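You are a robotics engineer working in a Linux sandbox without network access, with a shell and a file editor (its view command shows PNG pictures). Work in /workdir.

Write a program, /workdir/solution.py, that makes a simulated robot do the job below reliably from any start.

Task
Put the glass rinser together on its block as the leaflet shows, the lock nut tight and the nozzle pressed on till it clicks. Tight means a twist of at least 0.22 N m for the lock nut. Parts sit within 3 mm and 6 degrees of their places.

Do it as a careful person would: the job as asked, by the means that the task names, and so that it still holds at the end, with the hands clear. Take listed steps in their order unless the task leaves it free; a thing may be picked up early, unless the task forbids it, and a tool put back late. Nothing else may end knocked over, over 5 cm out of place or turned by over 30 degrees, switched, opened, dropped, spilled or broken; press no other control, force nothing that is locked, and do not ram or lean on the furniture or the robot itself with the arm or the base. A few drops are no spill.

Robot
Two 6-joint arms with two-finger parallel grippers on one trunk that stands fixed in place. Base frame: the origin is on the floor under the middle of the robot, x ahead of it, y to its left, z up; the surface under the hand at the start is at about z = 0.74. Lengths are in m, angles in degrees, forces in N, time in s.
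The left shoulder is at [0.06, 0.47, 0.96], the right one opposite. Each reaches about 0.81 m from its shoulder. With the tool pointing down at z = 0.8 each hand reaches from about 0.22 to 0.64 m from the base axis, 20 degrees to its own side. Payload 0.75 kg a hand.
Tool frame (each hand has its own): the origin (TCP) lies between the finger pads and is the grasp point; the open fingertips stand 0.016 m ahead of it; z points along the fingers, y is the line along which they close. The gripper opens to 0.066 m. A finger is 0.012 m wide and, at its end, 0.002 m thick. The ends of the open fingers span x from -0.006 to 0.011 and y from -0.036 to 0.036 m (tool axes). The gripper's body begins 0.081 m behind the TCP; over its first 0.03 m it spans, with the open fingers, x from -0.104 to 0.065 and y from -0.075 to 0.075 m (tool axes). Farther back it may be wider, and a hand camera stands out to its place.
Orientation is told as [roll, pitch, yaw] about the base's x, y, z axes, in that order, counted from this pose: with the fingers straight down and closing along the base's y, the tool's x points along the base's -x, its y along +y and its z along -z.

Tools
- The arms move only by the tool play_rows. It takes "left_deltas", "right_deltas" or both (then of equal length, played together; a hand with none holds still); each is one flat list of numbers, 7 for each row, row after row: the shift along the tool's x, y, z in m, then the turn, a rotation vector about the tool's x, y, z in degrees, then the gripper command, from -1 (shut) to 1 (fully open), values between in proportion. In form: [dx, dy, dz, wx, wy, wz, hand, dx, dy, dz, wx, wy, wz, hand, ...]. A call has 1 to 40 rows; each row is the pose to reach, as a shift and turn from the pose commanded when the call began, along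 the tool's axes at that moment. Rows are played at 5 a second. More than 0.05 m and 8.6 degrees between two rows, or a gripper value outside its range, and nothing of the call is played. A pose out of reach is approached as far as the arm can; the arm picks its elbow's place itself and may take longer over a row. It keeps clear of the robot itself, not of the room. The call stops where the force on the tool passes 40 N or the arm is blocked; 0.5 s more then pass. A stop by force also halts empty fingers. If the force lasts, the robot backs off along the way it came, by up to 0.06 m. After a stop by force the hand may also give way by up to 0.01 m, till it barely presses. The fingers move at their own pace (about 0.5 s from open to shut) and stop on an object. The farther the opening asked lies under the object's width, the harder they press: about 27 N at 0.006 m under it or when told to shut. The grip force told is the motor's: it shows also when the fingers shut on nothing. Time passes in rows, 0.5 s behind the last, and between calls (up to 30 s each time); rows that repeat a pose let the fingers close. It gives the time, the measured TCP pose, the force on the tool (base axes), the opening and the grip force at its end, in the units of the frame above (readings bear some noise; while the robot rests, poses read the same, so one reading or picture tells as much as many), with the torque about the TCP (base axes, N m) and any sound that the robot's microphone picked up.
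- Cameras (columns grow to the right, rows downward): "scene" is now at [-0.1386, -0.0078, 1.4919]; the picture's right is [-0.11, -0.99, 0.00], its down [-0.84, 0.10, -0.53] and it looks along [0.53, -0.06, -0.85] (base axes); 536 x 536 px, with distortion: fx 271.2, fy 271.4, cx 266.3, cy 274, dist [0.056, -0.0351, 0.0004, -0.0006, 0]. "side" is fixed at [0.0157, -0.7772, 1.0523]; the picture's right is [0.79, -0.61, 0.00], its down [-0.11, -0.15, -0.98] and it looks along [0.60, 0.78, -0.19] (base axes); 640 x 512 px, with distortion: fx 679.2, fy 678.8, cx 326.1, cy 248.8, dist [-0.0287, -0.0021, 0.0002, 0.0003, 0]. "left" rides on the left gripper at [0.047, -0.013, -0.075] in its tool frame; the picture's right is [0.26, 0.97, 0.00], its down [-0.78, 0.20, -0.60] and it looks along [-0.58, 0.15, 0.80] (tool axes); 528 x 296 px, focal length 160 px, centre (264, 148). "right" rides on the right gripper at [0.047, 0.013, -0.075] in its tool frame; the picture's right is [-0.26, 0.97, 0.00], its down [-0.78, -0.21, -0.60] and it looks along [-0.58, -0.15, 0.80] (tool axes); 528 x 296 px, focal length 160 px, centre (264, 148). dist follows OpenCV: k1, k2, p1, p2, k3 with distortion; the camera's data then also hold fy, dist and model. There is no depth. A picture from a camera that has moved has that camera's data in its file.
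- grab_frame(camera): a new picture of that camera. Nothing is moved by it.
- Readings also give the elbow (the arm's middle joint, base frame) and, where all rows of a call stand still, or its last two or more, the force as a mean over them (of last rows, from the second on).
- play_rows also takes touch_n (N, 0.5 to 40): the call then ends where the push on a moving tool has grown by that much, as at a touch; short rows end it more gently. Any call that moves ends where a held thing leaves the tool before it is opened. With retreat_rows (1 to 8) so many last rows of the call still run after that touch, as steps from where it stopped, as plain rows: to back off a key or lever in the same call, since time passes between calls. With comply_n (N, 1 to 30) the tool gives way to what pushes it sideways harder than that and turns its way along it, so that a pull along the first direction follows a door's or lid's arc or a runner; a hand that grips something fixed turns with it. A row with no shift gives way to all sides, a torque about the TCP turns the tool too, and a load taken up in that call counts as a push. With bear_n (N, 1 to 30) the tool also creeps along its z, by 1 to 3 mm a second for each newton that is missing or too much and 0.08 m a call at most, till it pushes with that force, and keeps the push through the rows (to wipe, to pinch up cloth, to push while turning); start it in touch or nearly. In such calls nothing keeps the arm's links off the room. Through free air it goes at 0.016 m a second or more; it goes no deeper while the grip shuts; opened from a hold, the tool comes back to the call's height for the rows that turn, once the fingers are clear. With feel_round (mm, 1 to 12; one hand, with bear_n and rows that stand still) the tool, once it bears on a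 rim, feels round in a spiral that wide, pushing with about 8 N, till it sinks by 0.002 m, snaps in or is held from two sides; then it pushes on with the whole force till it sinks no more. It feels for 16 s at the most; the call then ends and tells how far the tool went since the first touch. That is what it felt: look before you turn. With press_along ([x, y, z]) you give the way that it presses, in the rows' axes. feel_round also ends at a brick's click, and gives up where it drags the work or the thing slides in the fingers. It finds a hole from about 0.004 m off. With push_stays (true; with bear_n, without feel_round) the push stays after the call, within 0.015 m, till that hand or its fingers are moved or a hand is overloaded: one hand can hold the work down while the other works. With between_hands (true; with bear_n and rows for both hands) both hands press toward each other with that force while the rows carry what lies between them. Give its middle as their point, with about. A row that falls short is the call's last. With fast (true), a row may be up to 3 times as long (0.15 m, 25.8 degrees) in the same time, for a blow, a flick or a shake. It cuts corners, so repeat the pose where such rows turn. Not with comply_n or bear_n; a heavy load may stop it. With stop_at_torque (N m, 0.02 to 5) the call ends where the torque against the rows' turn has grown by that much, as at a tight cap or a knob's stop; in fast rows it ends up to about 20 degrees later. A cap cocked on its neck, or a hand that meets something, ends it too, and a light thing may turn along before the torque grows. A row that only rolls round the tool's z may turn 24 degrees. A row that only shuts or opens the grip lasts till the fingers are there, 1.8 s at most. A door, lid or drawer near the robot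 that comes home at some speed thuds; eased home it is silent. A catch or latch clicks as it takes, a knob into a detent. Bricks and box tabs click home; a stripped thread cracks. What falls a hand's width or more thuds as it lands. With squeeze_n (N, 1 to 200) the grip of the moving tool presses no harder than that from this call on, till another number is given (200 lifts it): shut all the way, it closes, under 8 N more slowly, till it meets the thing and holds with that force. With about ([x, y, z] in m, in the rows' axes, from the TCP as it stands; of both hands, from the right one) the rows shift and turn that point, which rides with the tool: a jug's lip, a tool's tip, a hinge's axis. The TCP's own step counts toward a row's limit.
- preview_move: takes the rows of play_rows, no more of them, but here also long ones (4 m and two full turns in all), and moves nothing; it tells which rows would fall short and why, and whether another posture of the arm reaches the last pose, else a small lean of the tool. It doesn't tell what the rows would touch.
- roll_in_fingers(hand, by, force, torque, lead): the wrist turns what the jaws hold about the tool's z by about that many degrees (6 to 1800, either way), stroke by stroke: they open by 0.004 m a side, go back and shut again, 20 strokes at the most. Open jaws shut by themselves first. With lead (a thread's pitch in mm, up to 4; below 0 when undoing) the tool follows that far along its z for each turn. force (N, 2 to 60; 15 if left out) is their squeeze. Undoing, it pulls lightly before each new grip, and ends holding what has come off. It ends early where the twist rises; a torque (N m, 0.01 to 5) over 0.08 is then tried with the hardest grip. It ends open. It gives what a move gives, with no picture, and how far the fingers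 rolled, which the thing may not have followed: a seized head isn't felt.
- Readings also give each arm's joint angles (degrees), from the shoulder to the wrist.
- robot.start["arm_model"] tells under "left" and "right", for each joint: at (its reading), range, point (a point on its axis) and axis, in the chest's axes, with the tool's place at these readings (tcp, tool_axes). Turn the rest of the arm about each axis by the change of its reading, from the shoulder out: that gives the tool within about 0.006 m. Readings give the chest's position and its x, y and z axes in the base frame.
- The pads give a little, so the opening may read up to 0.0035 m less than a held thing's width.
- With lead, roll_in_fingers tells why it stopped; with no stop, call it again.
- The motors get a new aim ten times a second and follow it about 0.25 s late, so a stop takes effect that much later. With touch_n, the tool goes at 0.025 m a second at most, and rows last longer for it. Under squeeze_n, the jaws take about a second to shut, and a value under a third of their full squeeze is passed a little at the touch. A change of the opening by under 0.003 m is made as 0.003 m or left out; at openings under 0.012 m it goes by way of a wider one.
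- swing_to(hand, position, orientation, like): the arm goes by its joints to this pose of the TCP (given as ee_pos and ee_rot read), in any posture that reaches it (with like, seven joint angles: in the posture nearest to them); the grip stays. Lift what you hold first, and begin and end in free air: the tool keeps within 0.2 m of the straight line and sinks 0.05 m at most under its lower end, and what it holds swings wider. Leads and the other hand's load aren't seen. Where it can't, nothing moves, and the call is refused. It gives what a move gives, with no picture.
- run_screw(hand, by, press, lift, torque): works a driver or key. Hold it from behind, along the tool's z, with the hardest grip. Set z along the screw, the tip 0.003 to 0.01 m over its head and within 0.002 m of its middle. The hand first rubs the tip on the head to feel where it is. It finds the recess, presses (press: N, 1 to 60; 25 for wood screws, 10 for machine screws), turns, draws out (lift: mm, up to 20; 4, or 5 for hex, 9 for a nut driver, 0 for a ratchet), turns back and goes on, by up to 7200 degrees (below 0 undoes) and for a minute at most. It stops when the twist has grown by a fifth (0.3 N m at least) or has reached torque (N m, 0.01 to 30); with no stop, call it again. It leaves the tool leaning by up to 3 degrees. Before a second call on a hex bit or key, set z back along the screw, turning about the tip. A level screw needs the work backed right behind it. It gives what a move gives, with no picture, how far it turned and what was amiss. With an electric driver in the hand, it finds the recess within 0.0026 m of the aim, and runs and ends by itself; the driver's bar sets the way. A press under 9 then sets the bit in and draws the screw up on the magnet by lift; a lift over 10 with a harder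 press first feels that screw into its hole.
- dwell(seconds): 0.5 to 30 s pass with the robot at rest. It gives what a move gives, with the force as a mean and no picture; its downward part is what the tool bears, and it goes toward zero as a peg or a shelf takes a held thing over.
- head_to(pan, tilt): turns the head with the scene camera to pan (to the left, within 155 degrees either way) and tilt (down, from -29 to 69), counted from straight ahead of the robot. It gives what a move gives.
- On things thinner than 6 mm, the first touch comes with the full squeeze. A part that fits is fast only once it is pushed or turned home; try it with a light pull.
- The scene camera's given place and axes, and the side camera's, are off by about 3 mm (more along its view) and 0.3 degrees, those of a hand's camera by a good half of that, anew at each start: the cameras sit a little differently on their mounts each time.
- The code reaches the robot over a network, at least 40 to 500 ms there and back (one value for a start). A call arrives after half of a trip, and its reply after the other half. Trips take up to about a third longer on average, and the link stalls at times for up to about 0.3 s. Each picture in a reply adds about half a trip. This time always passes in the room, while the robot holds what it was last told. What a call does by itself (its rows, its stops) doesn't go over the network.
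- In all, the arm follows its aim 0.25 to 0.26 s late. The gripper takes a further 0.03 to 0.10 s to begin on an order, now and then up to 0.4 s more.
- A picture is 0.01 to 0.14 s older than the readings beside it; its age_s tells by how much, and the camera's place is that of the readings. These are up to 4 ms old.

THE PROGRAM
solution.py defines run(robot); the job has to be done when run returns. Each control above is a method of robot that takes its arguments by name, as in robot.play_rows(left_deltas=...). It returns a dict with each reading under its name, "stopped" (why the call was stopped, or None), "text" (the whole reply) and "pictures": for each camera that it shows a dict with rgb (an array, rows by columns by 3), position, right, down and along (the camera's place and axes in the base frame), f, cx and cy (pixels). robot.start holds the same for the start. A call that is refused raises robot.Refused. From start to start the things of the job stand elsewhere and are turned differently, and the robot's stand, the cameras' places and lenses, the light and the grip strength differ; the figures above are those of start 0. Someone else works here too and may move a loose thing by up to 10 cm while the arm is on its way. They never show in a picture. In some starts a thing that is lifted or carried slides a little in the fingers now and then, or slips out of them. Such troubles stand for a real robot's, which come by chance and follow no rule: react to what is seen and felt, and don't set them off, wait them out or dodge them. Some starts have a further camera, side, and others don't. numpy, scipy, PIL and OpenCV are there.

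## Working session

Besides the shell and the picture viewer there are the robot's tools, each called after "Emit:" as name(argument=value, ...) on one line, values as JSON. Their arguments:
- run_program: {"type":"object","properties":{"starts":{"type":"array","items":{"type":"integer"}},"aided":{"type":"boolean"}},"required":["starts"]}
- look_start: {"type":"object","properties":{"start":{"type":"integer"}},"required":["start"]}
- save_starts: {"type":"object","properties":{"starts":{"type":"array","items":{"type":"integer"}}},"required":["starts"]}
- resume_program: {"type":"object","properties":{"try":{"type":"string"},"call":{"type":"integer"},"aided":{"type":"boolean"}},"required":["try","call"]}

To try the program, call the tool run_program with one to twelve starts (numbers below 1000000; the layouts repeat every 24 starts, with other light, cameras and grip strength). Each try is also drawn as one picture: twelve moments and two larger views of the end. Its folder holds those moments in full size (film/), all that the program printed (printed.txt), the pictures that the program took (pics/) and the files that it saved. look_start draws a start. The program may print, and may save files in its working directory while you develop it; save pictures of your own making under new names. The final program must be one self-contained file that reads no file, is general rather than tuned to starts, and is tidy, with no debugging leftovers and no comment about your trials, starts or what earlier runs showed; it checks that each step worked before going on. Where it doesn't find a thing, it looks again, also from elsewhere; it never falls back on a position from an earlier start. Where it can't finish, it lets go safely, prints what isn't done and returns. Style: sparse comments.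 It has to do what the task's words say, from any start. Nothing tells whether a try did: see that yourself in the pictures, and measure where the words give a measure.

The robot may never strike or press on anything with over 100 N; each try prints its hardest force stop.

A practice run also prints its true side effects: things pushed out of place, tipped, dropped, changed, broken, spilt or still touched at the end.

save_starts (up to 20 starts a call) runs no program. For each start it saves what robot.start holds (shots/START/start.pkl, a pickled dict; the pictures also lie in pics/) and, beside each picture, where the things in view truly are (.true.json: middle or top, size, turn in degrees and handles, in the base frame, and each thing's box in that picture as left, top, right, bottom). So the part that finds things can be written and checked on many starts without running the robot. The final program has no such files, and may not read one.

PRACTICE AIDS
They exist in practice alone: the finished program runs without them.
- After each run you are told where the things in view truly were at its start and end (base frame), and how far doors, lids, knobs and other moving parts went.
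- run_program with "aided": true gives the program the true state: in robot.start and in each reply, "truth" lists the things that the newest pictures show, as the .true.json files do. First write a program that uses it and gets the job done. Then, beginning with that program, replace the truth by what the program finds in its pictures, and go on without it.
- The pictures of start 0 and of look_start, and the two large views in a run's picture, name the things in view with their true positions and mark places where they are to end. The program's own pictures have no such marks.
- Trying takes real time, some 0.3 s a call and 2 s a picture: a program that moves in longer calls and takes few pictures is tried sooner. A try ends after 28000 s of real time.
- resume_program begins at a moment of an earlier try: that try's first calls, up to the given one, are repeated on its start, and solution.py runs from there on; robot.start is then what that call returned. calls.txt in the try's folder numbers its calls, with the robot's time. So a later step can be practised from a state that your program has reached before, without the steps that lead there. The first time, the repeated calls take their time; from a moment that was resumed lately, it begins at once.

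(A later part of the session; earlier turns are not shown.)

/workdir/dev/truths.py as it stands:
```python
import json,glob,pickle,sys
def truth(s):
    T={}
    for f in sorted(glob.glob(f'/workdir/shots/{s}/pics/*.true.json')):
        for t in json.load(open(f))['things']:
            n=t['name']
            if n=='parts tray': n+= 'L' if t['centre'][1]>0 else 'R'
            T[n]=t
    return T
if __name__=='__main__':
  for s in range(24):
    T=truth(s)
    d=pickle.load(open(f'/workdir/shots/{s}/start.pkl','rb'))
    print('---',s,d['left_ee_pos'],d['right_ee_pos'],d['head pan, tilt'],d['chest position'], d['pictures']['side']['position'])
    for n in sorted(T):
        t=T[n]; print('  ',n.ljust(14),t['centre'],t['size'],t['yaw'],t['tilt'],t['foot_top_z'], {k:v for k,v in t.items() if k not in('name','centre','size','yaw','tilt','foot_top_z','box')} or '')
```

View /workdir/dev/m.png

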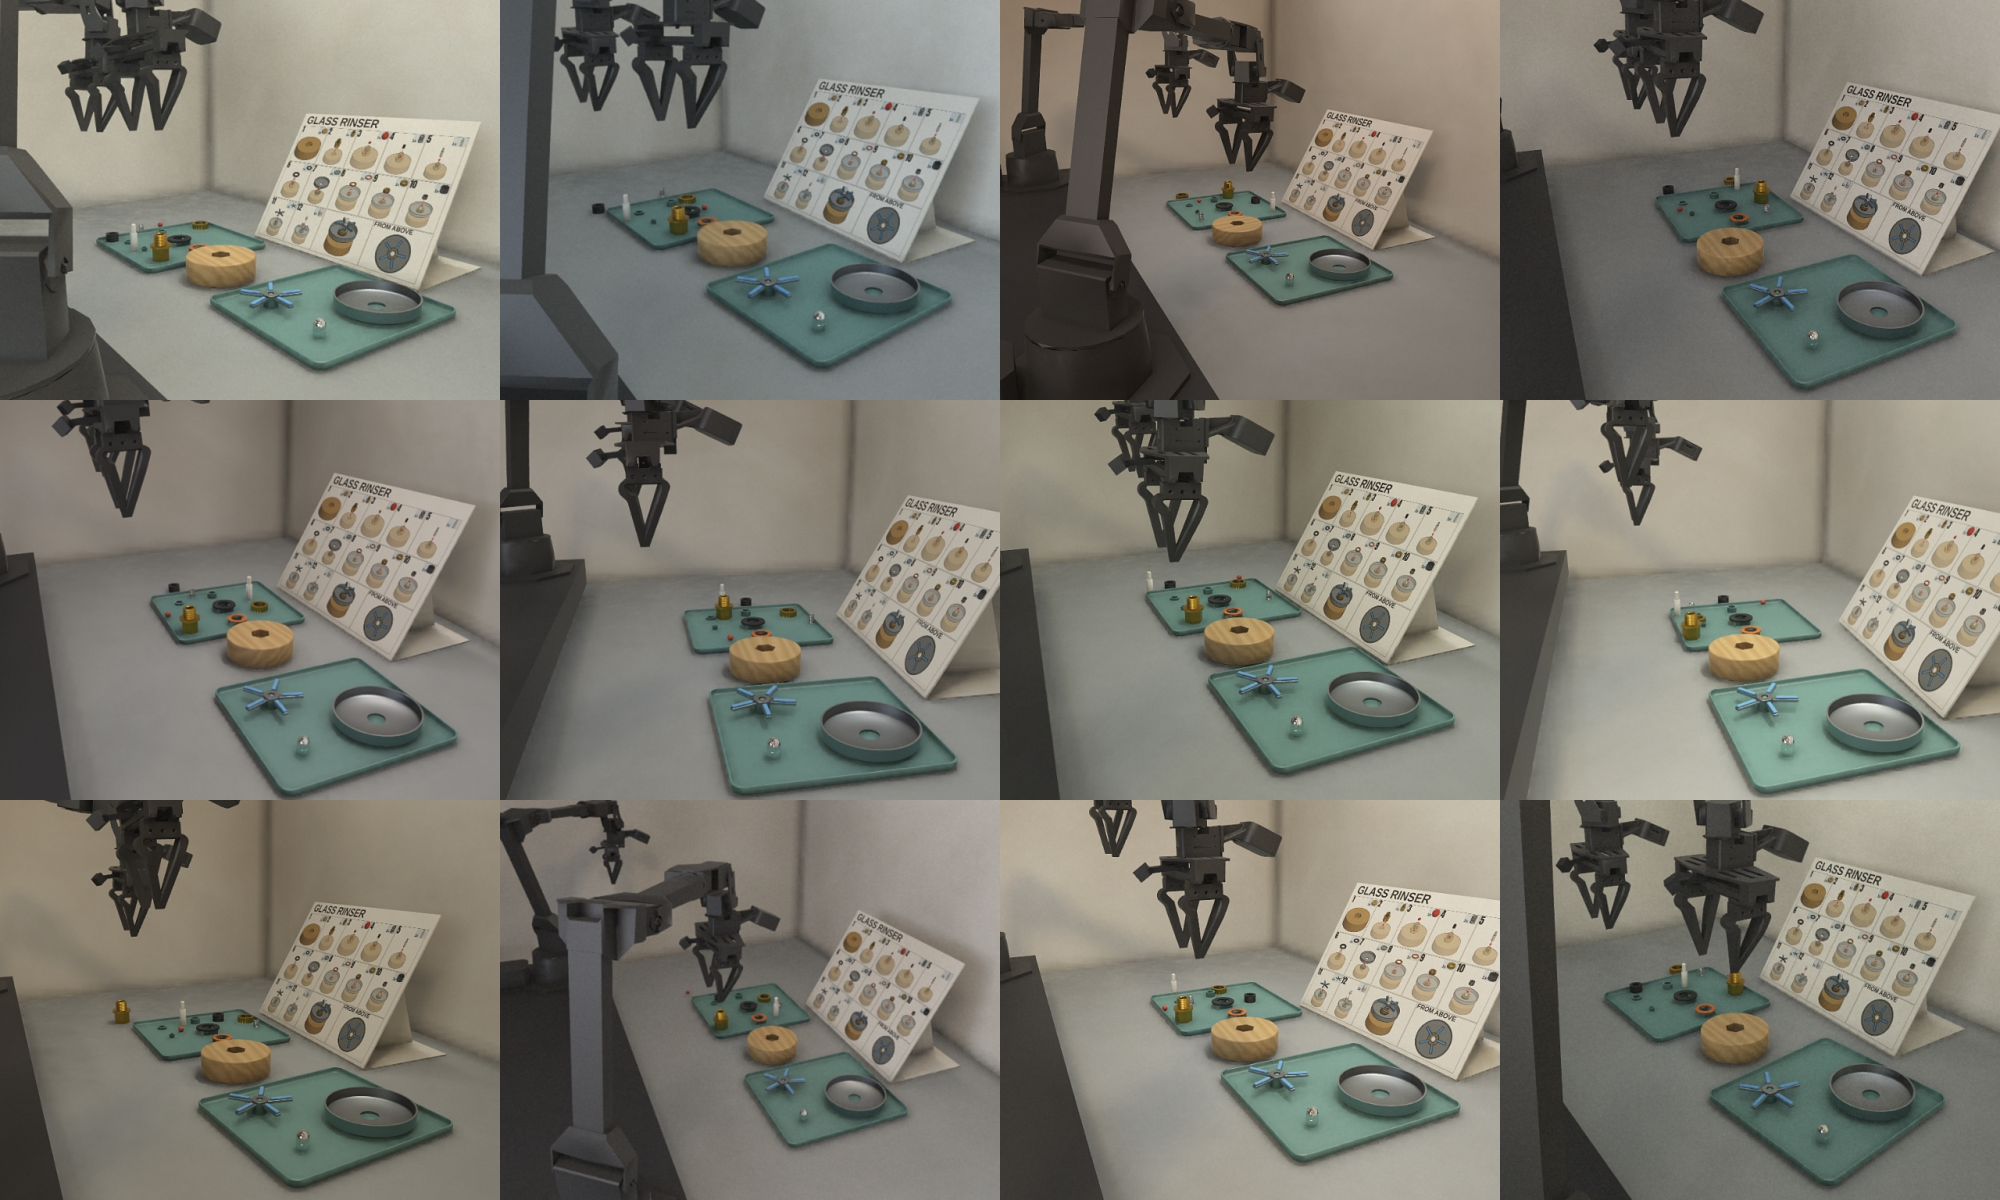

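View /workdir/dev/l.png

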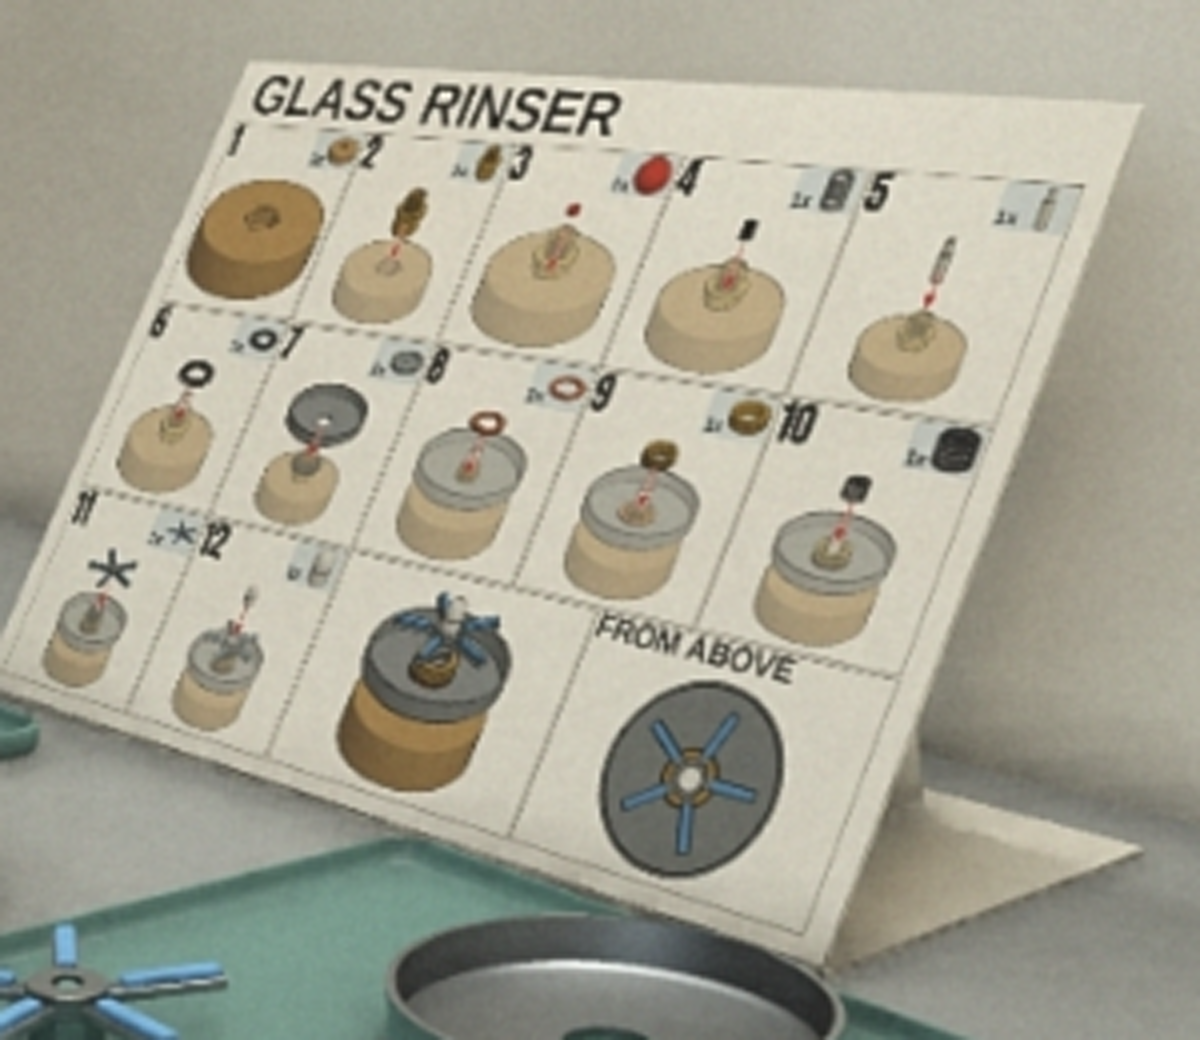

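```bash
cd /workdir; cat > dev/t2.py <<'E'
from truths import truth
import numpy as np
names=sorted(truth(0))
for n in names:
    print(n)
    out=[]
    for s in range(24):
        T=truth(s)
        if n not in T: out.append(f'{s}:--'); continue
        t=T[n]; out.append(f"{s}:({t['centre'][0]:.3f},{t['centre'][1]:.3f},{t['foot_top_z'][0]:.3f}) y{t['yaw']:.0f}"+(f" TILT{t['tilt']}" if t['tilt'] else '')+('' if t['size']==truth(0)[n]['size'] else str(t['size'])))
    print('  '+' '.join(out))
al=set()
for s in range(24): al|=set(truth(s))
print(al-set(names))
E
cd dev; python3 t2.py
```

```text
drip dish
  0:(0.599,-0.310,0.744) y-92 1:(0.594,-0.199,0.744) y-88 2:(0.599,-0.169,0.744) y-89 3:(0.601,-0.216,0.744) y-87 4:(0.593,-0.165,0.744) y-90 5:(0.593,-0.206,0.744) y-91 6:(0.593,-0.165,0.744) y-90 7:(0.598,-0.307,0.744) y-89 8:(0.594,-0.215,0.744) y-85 9:(0.593,-0.215,0.744) y-90 10:(0.593,-0.165,0.744) y-90 11:(0.588,-0.260,0.744) y-86 12:(0.593,-0.315,0.744) y-90 13:(0.593,-0.315,0.744) y-90 14:(0.585,-0.163,0.744) y-89 15:(0.583,-0.326,0.744) y-96 16:(0.593,-0.215,0.744) y-90 17:(0.602,-0.320,0.744) y-91 18:(0.593,-0.315,0.744) y-90 19:(0.593,-0.215,0.744) y-90 20:(0.593,-0.265,0.744) y-90 21:(0.592,-0.272,0.744) y-95 22:(0.593,-0.220,0.744) y-93 23:(0.591,-0.258,0.744) y-90
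fibre washer
  0:(0.538,0.079,0.753) y-90 1:(0.538,0.179,0.753) y-90 2:(0.538,0.229,0.753) y-90 3:(0.538,0.179,0.753) y-90 4:(0.538,0.229,0.753) y-90 5:(0.538,0.179,0.753) y-90 6:(0.538,0.229,0.753) y-90 7:(0.538,0.079,0.753) y-90 8:(0.538,0.179,0.753) y-90 9:(0.538,0.179,0.753) y-90 10:(0.538,0.229,0.753) y-90 11:(0.538,0.129,0.753) y-90 12:(0.538,0.079,0.753) y-90 13:(0.538,0.079,0.753) y-90 14:(0.538,0.229,0.753) y-90 15:(0.538,0.079,0.753) y-90 16:(0.538,0.179,0.753) y-90 17:(0.538,0.079,0.753) y-90 18:(0.538,0.079,0.753) y-90 19:(0.538,0.179,0.753) y-90 20:(0.538,0.129,0.753) y-90 21:(0.538,0.129,0.753) y-90 22:(0.538,0.179,0.753) y-90 23:(0.538,0.129,0.753) y-90
holding block
  0:(0.502,-0.051,0.740) y-92 1:(0.511,0.049,0.740) y-92 2:(0.483,0.090,0.740) y11 3:(0.462,0.035,0.740) y-88 4:(0.529,0.097,0.740) y100 5:(0.513,0.040,0.740) y-90 6:(0.492,0.081,0.740) y-92 7:(0.487,-0.058,0.740) y-83 8:(0.503,0.034,0.740) y-92 9:(0.511,0.030,0.740) y-87 10:(0.489,0.084,0.740) y-92 11:(0.513,-0.010,0.740) y-90 12:(0.496,-0.068,0.740) y-85 13:(0.489,-0.062,0.740) y-81 14:(0.498,0.085,0.740) y-93 15:(0.487,-0.057,0.740) y-90 16:(0.581,0.037,0.740) y169 17:(0.503,-0.060,0.740) y-78 18:(0.452,-0.068,0.740) y83 19:(0.512,0.044,0.740) y-90 20:(0.543,-0.016,0.740) y169 21:(0.502,-0.011,0.740) y-92 22:(0.502,0.041,0.740) y-97 23:(0.487,-0.006,0.740) y-85
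lock nut
  0:(0.643,0.244,0.744) y-95 1:(0.579,0.339,0.744) y-144 2:(0.468,0.470,0.740) y-30 3:(0.616,0.423,0.740) y20 4:(0.608,0.277,0.744) y61 5:(0.630,0.317,0.744) y158 6:(0.619,0.404,0.744) y137 7:(0.449,0.182,0.744) y-9 8:(0.647,0.300,0.744) y-84 9:(0.601,0.293,0.744) y-41 10:(0.568,0.406,0.744) y163 11:(0.607,0.365,0.740) y61 12:(0.648,0.216,0.744) y85 13:(0.610,0.133,0.744) y-108 14:(0.639,0.280,0.744) y101 15:(0.550,0.311,0.740) y80 16:(0.620,0.249,0.744) y170 17:(0.620,0.161,0.744) y137 18:(0.615,0.251,0.744) y164 19:(0.620,0.205,0.744) y-90 20:(0.611,0.308,0.744) y95 21:(0.570,0.367,0.740) y172 22:(0.626,0.238,0.744) y-153 23:(0.598,0.175,0.744) y-95
parts trayL
  0:(0.538,0.155,0.740) y-90 1:(0.538,0.255,0.740) y-90 2:(0.538,0.305,0.740) y-90 3:(0.538,0.255,0.740) y-90 4:(0.538,0.305,0.740) y-90 5:(0.538,0.255,0.740) y-90 6:(0.538,0.305,0.740) y-90 7:(0.538,0.155,0.740) y-90 8:(0.538,0.255,0.740) y-90 9:-- 10:(0.538,0.305,0.740) y-90 11:(0.538,0.205,0.740) y-90 12:(0.538,0.155,0.740) y-90 13:(0.538,0.155,0.740) y-90 14:-- 15:(0.538,0.155,0.740) y-90 16:-- 17:(0.538,0.155,0.740) y-90 18:(0.538,0.155,0.740) y-90 19:(0.538,0.255,0.740) y-90 20:(0.538,0.205,0.740) y-90 21:(0.538,0.205,0.740) y-90 22:(0.538,0.255,0.740) y-90 23:(0.538,0.205,0.740) y-90
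parts trayR
  0:(0.546,-0.267,0.740) y-92 1:(0.538,-0.162,0.740) y-88 2:(0.544,-0.130,0.740) y-89 3:(0.544,-0.178,0.740) y-87 4:(0.538,-0.125,0.740) y-90 5:(0.539,-0.165,0.740) y-91 6:(0.538,-0.125,0.740) y-90 7:(0.542,-0.268,0.740) y-89 8:(0.536,-0.180,0.740) y-85 9:(0.538,-0.175,0.740) y-90 10:(0.538,-0.125,0.740) y-90 11:(0.531,-0.224,0.740) y-86 12:(0.538,-0.275,0.740) y-90 13:(0.538,-0.275,0.740) y-90 14:(0.529,-0.124,0.740) y-89 15:(0.532,-0.281,0.740) y-96 16:(0.538,-0.175,0.740) y-90 17:(0.548,-0.279,0.740) y-91 18:(0.538,-0.275,0.740) y-90 19:(0.538,-0.175,0.740) y-90 20:(0.538,-0.225,0.740) y-90 21:(0.541,-0.227,0.740) y-95 22:(0.541,-0.177,0.740) y-93 23:(0.536,-0.218,0.740) y-90
plunger
  0:(0.443,0.169,0.744) y10 1:(0.423,0.304,0.744) y132 2:(0.653,0.234,0.744) y-23 3:(0.610,0.367,0.744) y166 4:(0.611,0.340,0.744) y-175 5:(0.499,0.428,0.740) y-4 6:(0.419,0.438,0.740) y61 7:(0.417,0.243,0.744) y-34 8:(0.508,0.332,0.744) y-113 9:(0.594,0.193,0.744) y133 10:(0.466,0.438,0.740) y-138 11:(0.574,0.272,0.744) y20 12:(0.527,0.314,0.740) y16 13:(0.547,0.323,0.740) y-56 14:(0.648,0.457,0.737) y178 TILT90 15:(0.640,0.323,0.740) y-133 16:(0.425,0.327,0.744) y-116 17:(0.663,0.089,0.744) y-90 18:(0.516,0.295,0.740) y116 19:(0.449,0.411,0.740) y-119 20:(0.426,0.274,0.744) y-5 21:(0.498,0.365,0.740) y-9 22:(0.526,0.319,0.744) y-163 23:(0.547,0.366,0.740) y88
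press star
  0:(0.482,-0.213,0.756) y-92 1:(0.470,-0.113,0.756) y-88 2:(0.477,-0.079,0.756) y-89 3:(0.476,-0.130,0.756) y-87 4:(0.472,-0.073,0.756) y-90 5:(0.474,-0.112,0.756) y-91 6:(0.472,-0.073,0.756) y-90 7:(0.475,-0.218,0.756) y-89 8:(0.466,-0.135,0.756) y-85 9:(0.472,-0.123,0.756) y-90 10:(0.472,-0.073,0.756) y-90 11:(0.461,-0.177,0.756) y-86 12:(0.472,-0.223,0.756) y-90 13:(0.472,-0.223,0.756) y-90 14:(0.462,-0.074,0.756) y-89 15:(0.471,-0.223,0.756) y-96 16:(0.472,-0.123,0.756) y-90 17:(0.482,-0.227,0.756) y-91 18:(0.472,-0.223,0.756) y-90 19:(0.472,-0.123,0.756) y-90 20:(0.472,-0.173,0.756) y-90 21:(0.480,-0.170,0.756) y-95 22:(0.477,-0.122,0.756) y-93 23:(0.470,-0.167,0.756) y-90
rubber boot
  0:(0.437,0.263,0.744) y-60 1:(0.396,0.396,0.740) y135 2:(0.643,0.324,0.744) y-95 3:(0.449,0.419,0.740) y-179 4:(0.472,0.468,0.740) y-173 5:(0.556,0.424,0.740) y-40 6:(0.472,0.462,0.740) y42 7:(0.537,0.317,0.740) y24 8:(0.592,0.331,0.744) y14 9:(0.478,0.338,0.744) y-138 10:(0.606,0.311,0.744) y-24 11:(0.475,0.312,0.744) y-155 12:(0.511,0.259,0.744) y-90 13:(0.486,0.225,0.744) y43 14:(0.503,0.378,0.744) y155 15:(0.624,0.090,0.744) y-174 16:(0.580,0.335,0.744) y145 17:(0.577,0.254,0.744) y-125 18:(0.651,0.184,0.744) y-45 19:(0.580,0.425,0.740) y-63 20:(0.623,0.192,0.744) y-143 21:(0.608,0.212,0.744) y78 22:(0.562,0.361,0.744) y0 23:(0.601,0.280,0.744) y76
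rubber seal
  0:(0.538,0.157,0.753) y-90 1:(0.538,0.257,0.753) y-90 2:(0.538,0.307,0.753) y-90 3:(0.538,0.257,0.753) y-90 4:(0.538,0.307,0.753) y-90 5:(0.538,0.257,0.753) y-90 6:(0.538,0.307,0.753) y-90 7:(0.538,0.157,0.753) y-90 8:(0.538,0.257,0.753) y-90 9:(0.538,0.257,0.753) y-90 10:(0.538,0.307,0.753) y-90 11:(0.538,0.207,0.753) y-90 12:(0.538,0.157,0.753) y-90 13:(0.538,0.157,0.753) y-90 14:(0.538,0.307,0.753) y-90 15:(0.538,0.157,0.753) y-90 16:(0.538,0.257,0.753) y-90 17:(0.538,0.157,0.753) y-90 18:(0.538,0.157,0.753) y-90 19:(0.538,0.257,0.753) y-90 20:(0.538,0.207,0.753) y-90 21:(0.538,0.207,0.753) y-90 22:(0.538,0.257,0.753) y-90 23:(0.538,0.207,0.753) y-90
spray nozzle
  0:(0.469,-0.325,0.744) y-92 1:(0.465,-0.225,0.744) y-88 2:(0.470,-0.191,0.744) y-89 3:(0.472,-0.242,0.744) y-87 4:(0.463,-0.185,0.744) y-90 5:(0.462,-0.223,0.744) y-91 6:(0.463,-0.185,0.744) y-90 7:(0.468,-0.330,0.744) y-89 8:(0.466,-0.246,0.744) y-85 9:(0.463,-0.235,0.744) y-90 10:(0.463,-0.185,0.744) y-90 11:(0.460,-0.289,0.744) y-86 12:(0.463,-0.335,0.744) y-90 13:(0.463,-0.335,0.744) y-90 14:(0.456,-0.186,0.744) y-89 15:(0.451,-0.333,0.744) y-96 16:(0.463,-0.235,0.744) y-90 17:(0.472,-0.338,0.744) y-91 18:(0.463,-0.335,0.744) y-90 19:(0.463,-0.235,0.744) y-90 20:(0.463,-0.285,0.744) y-90 21:(0.461,-0.280,0.744) y-95 22:(0.463,-0.233,0.744) y-93 23:(0.461,-0.278,0.744) y-90
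valve ball
  0:(0.579,0.320,0.740) y-176 1:(0.582,0.268,0.744) y-23 2:(0.495,0.394,0.744) y151 3:(0.440,0.286,0.744) y61 4:(0.417,0.315,0.744) y58 5:(0.478,0.184,0.744) y66 6:(0.645,0.462,0.740) y81 7:(0.620,0.266,0.744) y92 8:(0.487,0.283,0.744) y151 9:(0.409,0.425,0.740) y173 10:(0.413,0.333,0.744) y-90 11:-- 12:(0.492,0.159,0.744) y134 13:(0.453,0.308,0.740) y-164 14:(0.586,0.354,0.744) y-179 15:(0.605,0.219,0.744) y35 16:(0.682,0.259,0.740) y75 17:(0.486,0.089,0.744) y75 18:(0.606,0.307,0.740) y-57 19:(0.448,0.286,0.744) y-54 20:(0.458,0.329,0.752) y-11 21:(0.629,0.276,0.744) y-70 22:-- 23:(0.657,0.222,0.744) y145
valve body
  0:(0.458,0.085,0.744) y-90 1:(0.477,0.183,0.744) y-56 2:(0.591,0.405,0.744) y143 3:(0.629,0.265,0.744) y142 4:(0.439,0.231,0.744) y-18 5:(0.488,0.326,0.744) y147 6:(0.458,0.235,0.744) y-90 7:(0.423,0.098,0.744) y-154 8:(0.393,0.426,0.740) y-121 9:(0.432,0.182,0.744) y122 10:(0.431,0.257,0.744) y-171 11:(0.643,0.174,0.744) y122 12:(0.454,0.323,0.740) y-111 13:(0.403,0.316,0.740) y1 14:(0.452,0.253,0.744) y-61 15:(0.458,0.323,0.740) y-132 16:(0.578,0.417,0.740) y160 17:(0.532,0.326,0.740) y-85 18:(0.468,0.183,0.744) y97 19:(0.651,0.257,0.744) y179 20:(0.458,0.135,0.744) y-90 21:(0.458,0.135,0.744) y-90 22:(0.458,0.185,0.744) y-90 23:(0.423,0.180,0.744) y134
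valve spring
  0:(0.523,0.303,0.740) y-96 1:(0.558,0.424,0.740) y87 2:(0.447,0.243,0.744) y145 3:(0.613,0.202,0.744) y-159 4:(0.498,0.405,0.744) y-155 5:(0.664,0.255,0.744) y102 6:(0.647,0.293,0.744) y119 7:(0.458,0.299,0.738) y175 TILT90 8:(0.647,0.247,0.744) y39 9:(0.625,0.243,0.744) y-91 10:(0.479,0.352,0.744) y-136 11:(0.637,0.304,0.744) y44 12:(0.563,0.229,0.744) y156 13:(0.416,0.249,0.744) y47 14:(0.620,0.327,0.744) y-69 15:(0.520,0.262,0.744) y34 16:(0.491,0.226,0.744) y-122 17:(0.625,0.262,0.744) y5 18:(0.412,0.263,0.744) y162 19:(0.497,0.413,0.740) y94 20:(0.421,0.194,0.744) y-111 21:(0.415,0.224,0.744) y-108 22:(0.419,0.303,0.744) y-170 23:(0.477,0.293,0.744) y-41
set()
```

Emit:
look_start(start=7)

```text
time_s: 0.0
left_ee_pos: [0.3368, 0.1058, 0.9861]
left_ee_rot: [1.0, 0.8, -0.2]
left_contact_force: [1.0, 0.6, 0.4]
left_moment: [-0.02, 0.02, 0.02]
left_grip_width: 0.0661
left_finger_force: 0.1
left_joint angles: [52.8, 21.2, 0.0, 75.1, 0.0, 85.1, 52.5]
left_elbow: [0.1589, 0.34, 1.218]
right_ee_pos: [0.3096, -0.1709, 1.0756]
right_ee_rot: [-0.9, 0.6, 0.2]
right_contact_force: [0.6, 0.0, -0.6]
right_moment: [-0.02, 0.01, -0.03]
right_grip_width: 0.0661
right_finger_force: 0.0
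right_joint angles: [50.2, 6.7, 0.0, 78.6, -0.1, 95.8, 49.9]
right_elbow: [0.1201, -0.398, 1.251]
chest position: [-0.0, -0.0, 0.9599]
chest axes: [[1.0, 0.0004, 0.0], [-0.0004, 1.0, 0.0], [0.0, 0.0, 1.0]]
head pan, tilt: [-6.7, 51.0]
pictures: runs/003_start7/pics/000_scene.png, runs/003_start7/pics/000_right.png, runs/003_start7/pics/000_left.png, runs/003_start7/pics/000_side.png
```

View /workdir/runs/003_start7/pics/000_side.png

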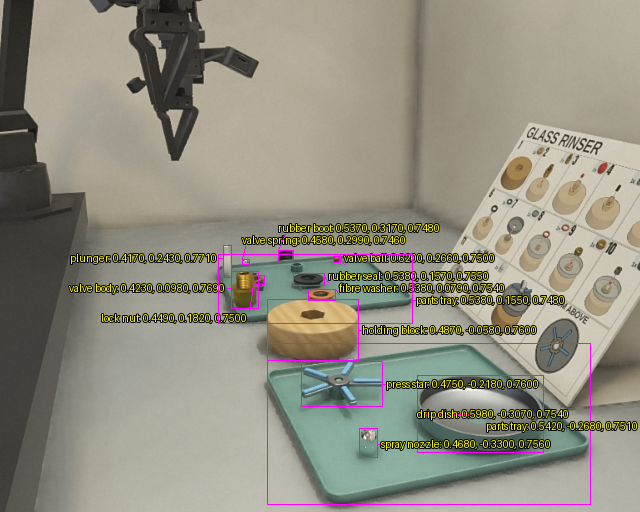

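```bash
cd /workdir; python3 -c "
import cv2,numpy as np
ims=[cv2.imread(f'shots/{s}/pics/000_{c}.png') for s in (7,14,20) for c in ('left','right')]
ims=[cv2.resize(i,None,fx=1.8,fy=1.8,interpolation=cv2.INTER_CUBIC) for i in ims]
cv2.imwrite('dev/m.png',np.vstack([np.hstack(ims[i*2:i*2+2]) for i in range(3)]))
"
```

```text
(no output)
```

View /workdir/dev/m.png

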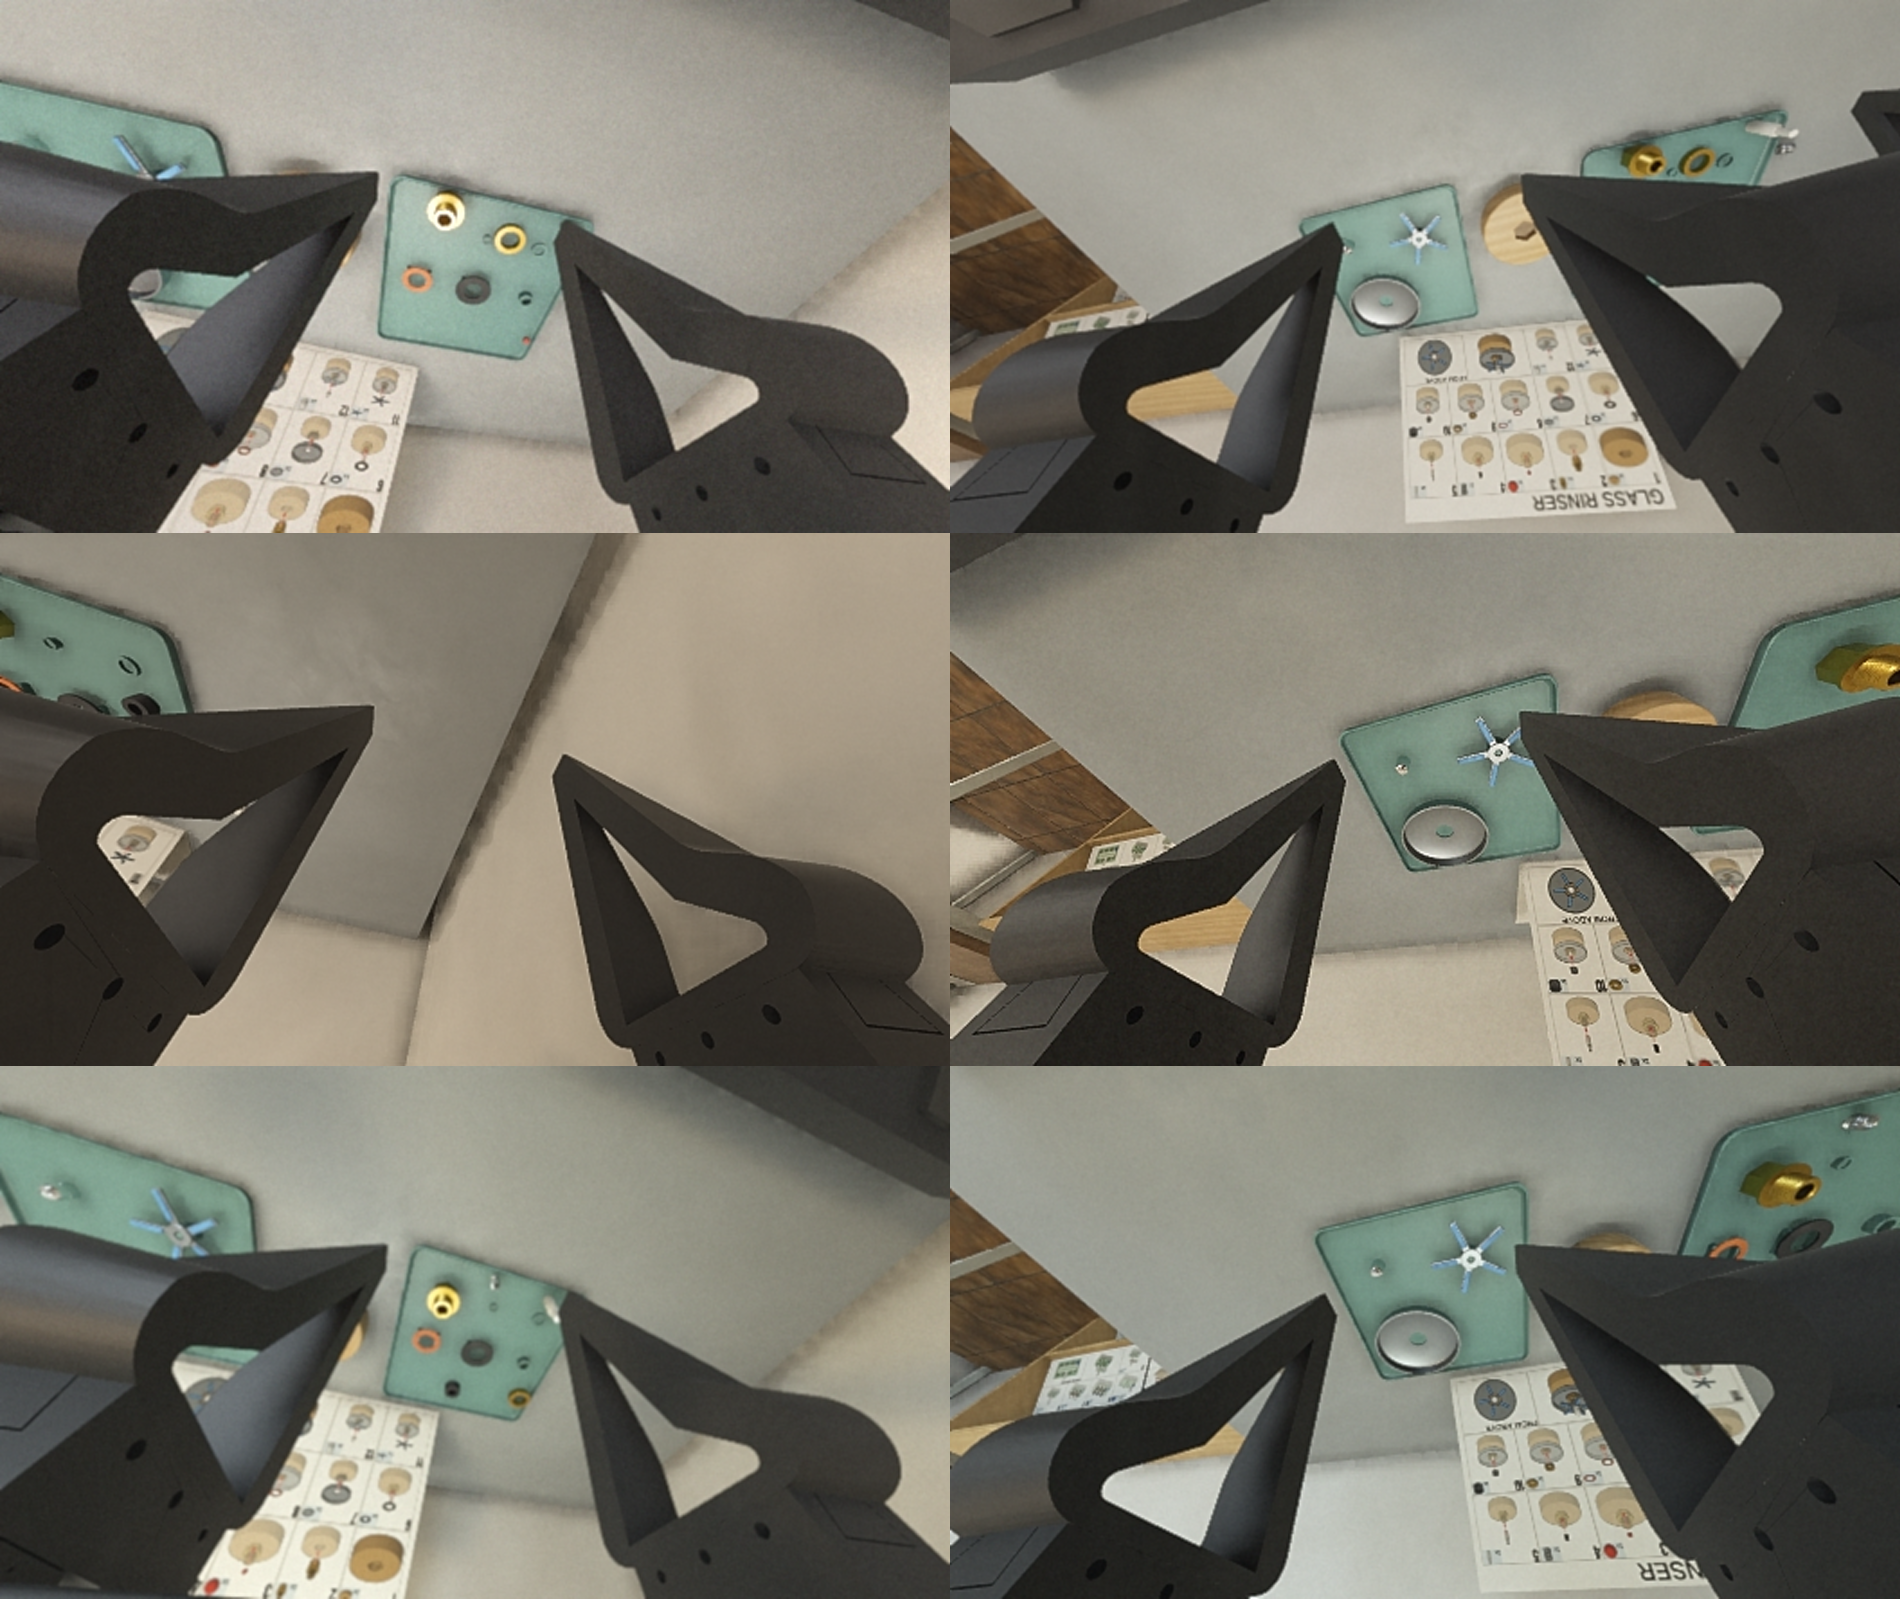

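```bash
cd /workdir; python3 - <<'E'
import pickle
for s in range(24):
    d=pickle.load(open(f'/workdir/shots/{s}/start.pkl','rb'))
    print(s,d['left_ee_pos'],d['left_ee_rot'],d['right_ee_pos'],d['right_ee_rot'],d['head pan, tilt'],d['pictures']['scene']['f'],d['pictures']['left']['f'],d['pictures']['scene']['position'])
E
cat > solution.py <<'E'
import time, pickle, numpy as np
def run(robot):
    print([k for k in dir(robot) if not k.startswith('_')])
    print(robot.start.keys())
    t=time.time()
    r=robot.play_rows(left_deltas=[0,0,0.02,0,0,0,1, 0,0,0.04,0,0,0,1])
    print(time.time()-t, r['text'], r.keys(), r['pictures'].keys()); t=time.time()
    print(r.get('truth'))
    r=robot.preview_move(left_deltas=[-0.2,0,0.02,0,0,0,1, -0.6,0,0.04,0,0,0,1])
    print(time.time()-t, r); t=time.time()
    r=robot.swing_to(hand='left',position=[0.5,0.15,0.86],orientation=[0,0,0])
    print(time.time()-t, r['text']); t=time.time()
    r=robot.grab_frame(camera='left')
    print(time.time()-t, r['text'], r.keys()); t=time.time()
    print(r.get('truth'))
    r=robot.dwell(seconds=1)
    print(time.time()-t, r['text']); t=time.time()
    r=robot.head_to(pan=0,tilt=45)
    print(time.time()-t, r['text'], r['pictures'].keys()); t=time.time()
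    r=robot.swing_to(hand='right',position=[0.5,-0.06,0.84],orientation=[0,0,0])
    print(time.time()-t, r['text']); t=time.time()
    r=robot.grab_frame(camera='right')
    print(time.time()-t); t=time.time()
    r=robot.grab_frame(camera='scene')
    print(time.time()-t); t=time.time()
    r=robot.grab_frame(camera='side')
    print(time.time()-t); t=time.time()
    r=robot.dwell(seconds=10)
    print(time.time()-t); t=time.time()
E
```

```text
0 [0.3434, 0.0786, 1.0039] [1.0, 0.8, -0.3] [0.3169, -0.1567, 1.022] [-0.9, 0.8, 0.3] [-6.5, 58.1] 271.2 160.0 [-0.1386 -0.0078  1.4919]
1 [0.3185, 0.1542, 1.0156] [0.9, 0.8, -0.1] [0.3357, -0.1085, 1.0206] [-0.9, 0.7, 0.4] [13.9, 57.2] 264.4 160.0 [-0.1392  0.0167  1.493 ]
2 [0.3667, 0.201, 1.0443] [0.8, 0.9, -0.2] [0.3791, -0.1744, 0.9992] [-0.9, 0.9, 0.2] [11.3, 55.2] 271.9 160.0 [-0.1365  0.014   1.4954]
3 [0.3299, 0.1273, 1.0324] [1.0, 0.8, -0.2] [0.3244, -0.1401, 1.0517] [-0.8, 0.7, 0.3] [1.0, 40.4] 270.2 160.0 [-1.2230e-01  1.4000e-03  1.5156e+00]
4 [0.302, 0.1856, 1.0776] [0.9, 0.8, -0.1] [0.2782, -0.0756, 1.0713] [-1.0, 0.6, 0.4] [5.8, 52.5] 279.8 160.0 [-0.1328  0.0075  1.4988]
5 [0.3179, 0.1564, 1.0468] [0.9, 0.8, -0.2] [0.3279, -0.1303, 1.0075] [-0.9, 0.7, 0.2] [10.1, 49.3] 288.7 160.0 [-0.1305  0.0137  1.5031]
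6 [0.3625, 0.2081, 1.0499] [0.7, 1.0, -0.3] [0.331, -0.1221, 0.9937] [-0.9, 0.8, 0.2] [8.6, 39.8] 271.5 160.0 [-0.1228  0.0127  1.5165]
7 [0.3368, 0.1058, 0.9861] [1.0, 0.8, -0.2] [0.3096, -0.1709, 1.0756] [-0.9, 0.6, 0.2] [-6.7, 51.0] 266.8 160.0 [-0.1315 -0.0089  1.5007]
8 [0.3688, 0.1942, 0.9868] [0.9, 1.0, -0.1] [0.3144, -0.1613, 1.055] [-1.0, 0.7, 0.3] [10.7, 60.5] 263.1 160.0 [-0.142   0.0122  1.489 ]
9 [0.2574, 0.6479, 1.0583] [-0.8, 0.9, 0.1] [0.3207, -0.1486, 1.0271] [-0.9, 0.8, 0.2] [8.0, 40.2] 262.7 160.0 [-0.1229  0.0118  1.516 ]
10 [0.3033, 0.1832, 1.0941] [0.9, 0.8, -0.1] [0.338, -0.0987, 0.9864] [-1.0, 0.7, 0.2] [12.3, 48.2] 264.4 160.0 [-0.1302  0.0167  1.5045]
11 [0.339, 0.0981, 0.9928] [1.1, 0.8, -0.2] [0.3693, -0.1948, 1.007] [-0.8, 0.9, 0.3] [-4.9, 48.4] 264.1 160.0 [-0.1288 -0.0068  1.5043]
12 [0.3384, 0.1018, 0.9847] [1.1, 0.7, -0.3] [0.3991, -0.214, 1.014] [-0.7, 1.0, 0.2] [7.2, 50.8] 262.6 160.0 [-0.1313  0.0095  1.5011]
13 [0.3342, 0.1155, 1.0134] [1.1, 0.8, -0.2] [0.3499, -0.2286, 1.0683] [-0.7, 0.9, 0.2] [-3.7, 37.9] 263.5 160.0 [-0.1208 -0.0056  1.5195]
14 [0.2995, 0.7412, 0.9908] [-1.0, 1.1, 0.0] [0.3335, -0.1132, 0.9848] [-1.0, 0.8, 0.2] [-0.9, 46.7] 268.6 160.0 [-1.2710e-01 -1.2000e-03  1.5066e+00]
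15 [0.3402, 0.0941, 0.9978] [1.0, 0.7, -0.3] [0.3118, -0.1664, 1.0415] [-0.8, 0.7, 0.3] [-6.7, 59.2] 262.3 160.0 [-0.1398 -0.0079  1.4905]
16 [0.2564, 0.6474, 0.992] [-0.7, 0.9, 0.0] [0.3158, -0.1584, 1.0471] [-0.8, 0.7, 0.3] [-0.1, 37.5] 274.7 160.0 [-1.2030e-01 -2.0000e-04  1.5201e+00]
17 [0.2811, 0.0688, 1.0467] [1.2, 0.7, -0.2] [0.3681, -0.2706, 1.0821] [-0.7, 1.0, 0.1] [0.4, 52.0] 269.1 160.0 [-1.3190e-01  6.0000e-04  1.4995e+00]
18 [0.3478, 0.0558, 0.9909] [1.2, 0.8, -0.3] [0.3582, -0.2145, 0.997] [-0.8, 0.8, 0.2] [4.9, 50.0] 264.6 160.0 [-0.1304  0.0066  1.5021]
19 [0.3612, 0.2113, 1.047] [0.8, 0.9, -0.1] [0.3256, -0.137, 1.0524] [-1.0, 0.8, 0.2] [4.0, 52.9] 263.0 160.0 [-0.133   0.0052  1.4983]
20 [0.3289, 0.1281, 1.0191] [1.0, 0.8, -0.3] [0.3631, -0.2058, 1.0118] [-0.8, 1.0, 0.1] [-3.5, 52.7] 266.1 160.0 [-0.1327 -0.0045  1.4985]
21 [0.3332, 0.1178, 1.0037] [1.0, 0.8, -0.1] [0.3227, -0.1438, 1.0349] [-0.8, 0.8, 0.3] [0.4, 55.3] 274.0 160.0 [-1.3520e-01  5.0000e-04  1.4952e+00]
22 [0.3775, 0.1783, 0.9961] [0.9, 0.9, -0.1] [0.2651, -0.1153, 1.0672] [-1.0, 0.6, 0.2] [2.7, 62.5] 262.0 160.0 [-0.1434  0.0031  1.4867]
23 [0.2758, 0.088, 1.0692] [1.0, 0.6, -0.2] [0.3241, -0.1404, 0.9957] [-0.9, 0.7, 0.2] [3.1, 48.1] 269.0 160.0 [-0.1285  0.0043  1.5046]
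```

Emit:
run_program(starts=[0], aided=true)

```text
start 0: the program ran to its end; ended at 21 s after 11 calls; force stops 0; side effects: none; picture: runs/004_start0/film.png
truly, at the start (base frame, m): holding block middle [0.502, -0.051, 0.76], turned -92.0 degrees; valve body middle [0.458, 0.085, 0.769], turned -90.0 degrees; valve ball middle [0.579, 0.32, 0.746], turned -176.0 degrees; valve spring middle [0.523, 0.303, 0.749], turned -96.0 degrees; plunger middle [0.443, 0.169, 0.771], turned 10.0 degrees; rubber seal middle [0.538, 0.157, 0.755], turned -90.0 degrees; drip dish middle [0.599, -0.31, 0.754], turned -92.0 degrees; fibre washer middle [0.538, 0.079, 0.754], turned -90.0 degrees; rubber boot middle [0.437, 0.263, 0.752], turned -60.0 degrees; press star middle [0.482, -0.213, 0.76], turned -92.0 degrees; lock nut middle [0.643, 0.244, 0.75], turned -95.0 degrees; spray nozzle middle [0.469, -0.325, 0.756], turned -92.0 degrees; parts tray middle [0.538, 0.155, 0.748], turned -90.0 degrees; parts tray middle [0.546, -0.267, 0.751], turned -92.0 degrees
truly, at the end (base frame, m): holding block middle [0.502, -0.051, 0.76], turned -92.0 degrees; valve body middle [0.458, 0.085, 0.769], turned -90.0 degrees; valve ball middle [0.579, 0.32, 0.746], turned -176.0 degrees; valve spring middle [0.523, 0.303, 0.749], turned -96.0 degrees; plunger middle [0.443, 0.169, 0.771], turned 10.0 degrees; rubber seal middle [0.538, 0.157, 0.755], turned -90.0 degrees; drip dish middle [0.599, -0.31, 0.754], turned -92.0 degrees; fibre washer middle [0.538, 0.079, 0.754], turned -90.0 degrees; rubber boot middle [0.437, 0.263, 0.752], turned -60.0 degrees; press star middle [0.482, -0.213, 0.76], turned -92.0 degrees; lock nut middle [0.643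, 0.244, 0.75], turned -95.0 degrees; spray nozzle middle [0.469, -0.325, 0.756], turned -92.0 degrees; parts tray middle [0.538, 0.155, 0.748], turned -90.0 degrees; parts tray middle [0.546, -0.267, 0.751], turned -92.0 degrees; glass rinser leaflet middle [0.799, -0.094, 0.873], turned -89.0 degrees
{'name': 'glass rinser leaflet', 'centre': [0.799, -0.094, 0.873], 'size': [0.42, 0.193, 0.265], 'yaw': -89.0, 'tilt': 0, 'foot_top_z': [0.74, 1.005]}]
1.274238109588623 time_s: 5.0
left_ee_pos: [0.4964, 0.1554, 0.8497]
left_ee_rot: [1.0, 1.2, 0.5]
left_contact_force: [-6.1, 3.9, -1.0]
left_mean force: [-6.54, 4.62, 0.09]
left_moment: [0.06, 0.04, 0.06]
left_grip_width: 0.066
left_finger_force: 0.1
left_joint angles: [35.8, 45.1, 0.0, 60.4, 0.0, 76.1, 36.3]
left_elbow: [0.266, 0.321, 1.13]
right_ee_pos: [0.3167, -0.1567, 1.0222]
right_ee_rot: [-0.9, 0.9, 0.3]
right_contact_force: [-1.3, -1.1, -0.2]
right_mean force: [-0.96, -0.94, -0.35]
right_moment: [0.02, -0.04, -0.01]
right_grip_width: 0.066
right_finger_force: 0.1
right_joint angles: [50.6, 9.9, 0.0, 84.5, 0.2, 86.8, 50.3]
right_elbow: [0.1299, -0.385, 1.245]
chest position: [-0.0, -0.0002, 0.96]
chest axes: [[1.0, 0.0, 0.0], [0.0, 1.0, 0.0], [0.0, 0.0, 1.0]]
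head pan, tilt: [-6.5, 58.1]
1.0731098651885986 time_s: 6.4
left_ee_pos: [0.4966, 0.1552, 0.8498]
left_ee_rot: [0.9, 1.2, 0.5]
left_contact_force: [-5.3, 4.1, 1.2]
left_moment: [-0.01, 0.03, 0.08]
left_grip_width: 0.066
left_finger_force: 0.0
left_joint angles: [35.8, 45.1, 0.0, 60.4, 0.0, 76.1, 36.3]
left_elbow: [0.266, 0.321, 1.13]
right_ee_pos: [0.317, -0.1566, 1.0222]
right_ee_rot: [-0.9, 0.8, 0.3]
right_contact_force: [1.1, 1.2, 0.0]
right_moment: [-0.02, 0.12, 0.01]
right_grip_width: 0.066
right_finger_force: 0.0
right_joint angles: [50.6, 9.9, 0.0, 84.5, 0.1, 86.8, 50.3]
right_elbow: [0.1299, -0.385, 1.245]
chest position: [-0.0, -0.0002, 0.96]
chest axes: [[1.0, 0.0, 0.0], [0.0, 1.0, 0.0], [0.0, 0.0, 1.0]]
head pan, tilt: [-0.1, 45.1] dict_keys([])
2.7712349891662598 time_s: 8.8
left_ee_pos: [0.4966, 0.1548, 0.8498]
left_ee_rot: [0.9, 1.2, 0.5]
left_contact_force: [-5.2, 3.5, 0.0]
left_moment: [0.03, 0.0, 0.04]
left_grip_width: 0.066
left_finger_force: 0.1
left_joint angles: [35.8, 45.1, 0.0, 60.3, 0.0, 76.1, 36.2]
left_elbow: [0.266, 0.3208, 1.129]
right_ee_pos: [0.4948, -0.0608, 0.8357]
right_ee_rot: [-0.5, 0.7, 0.2]
right_contact_force: [-6.6, -7.1, 2.1]
right_moment: [0.04, -0.01, -0.07]
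right_grip_width: 0.066
right_finger_force: 0.1
right_joint angles: [43.2, 68.5, 0.0, 17.5, 0.1, 95.0, 43.0]
right_elbow: [0.2789, -0.264, 1.0138]
chest position: [-0.0, -0.0002, 0.96]
chest axes: [[1.0, 0.0, 0.0], [0.0, 1.0, 0.0], [0.0, 0.0, 1.0]]
head pan, tilt: [-0.1, 45.1]
1.0279593467712402
1.3053698539733887
1.4365358352661133
7.610396385192871
```

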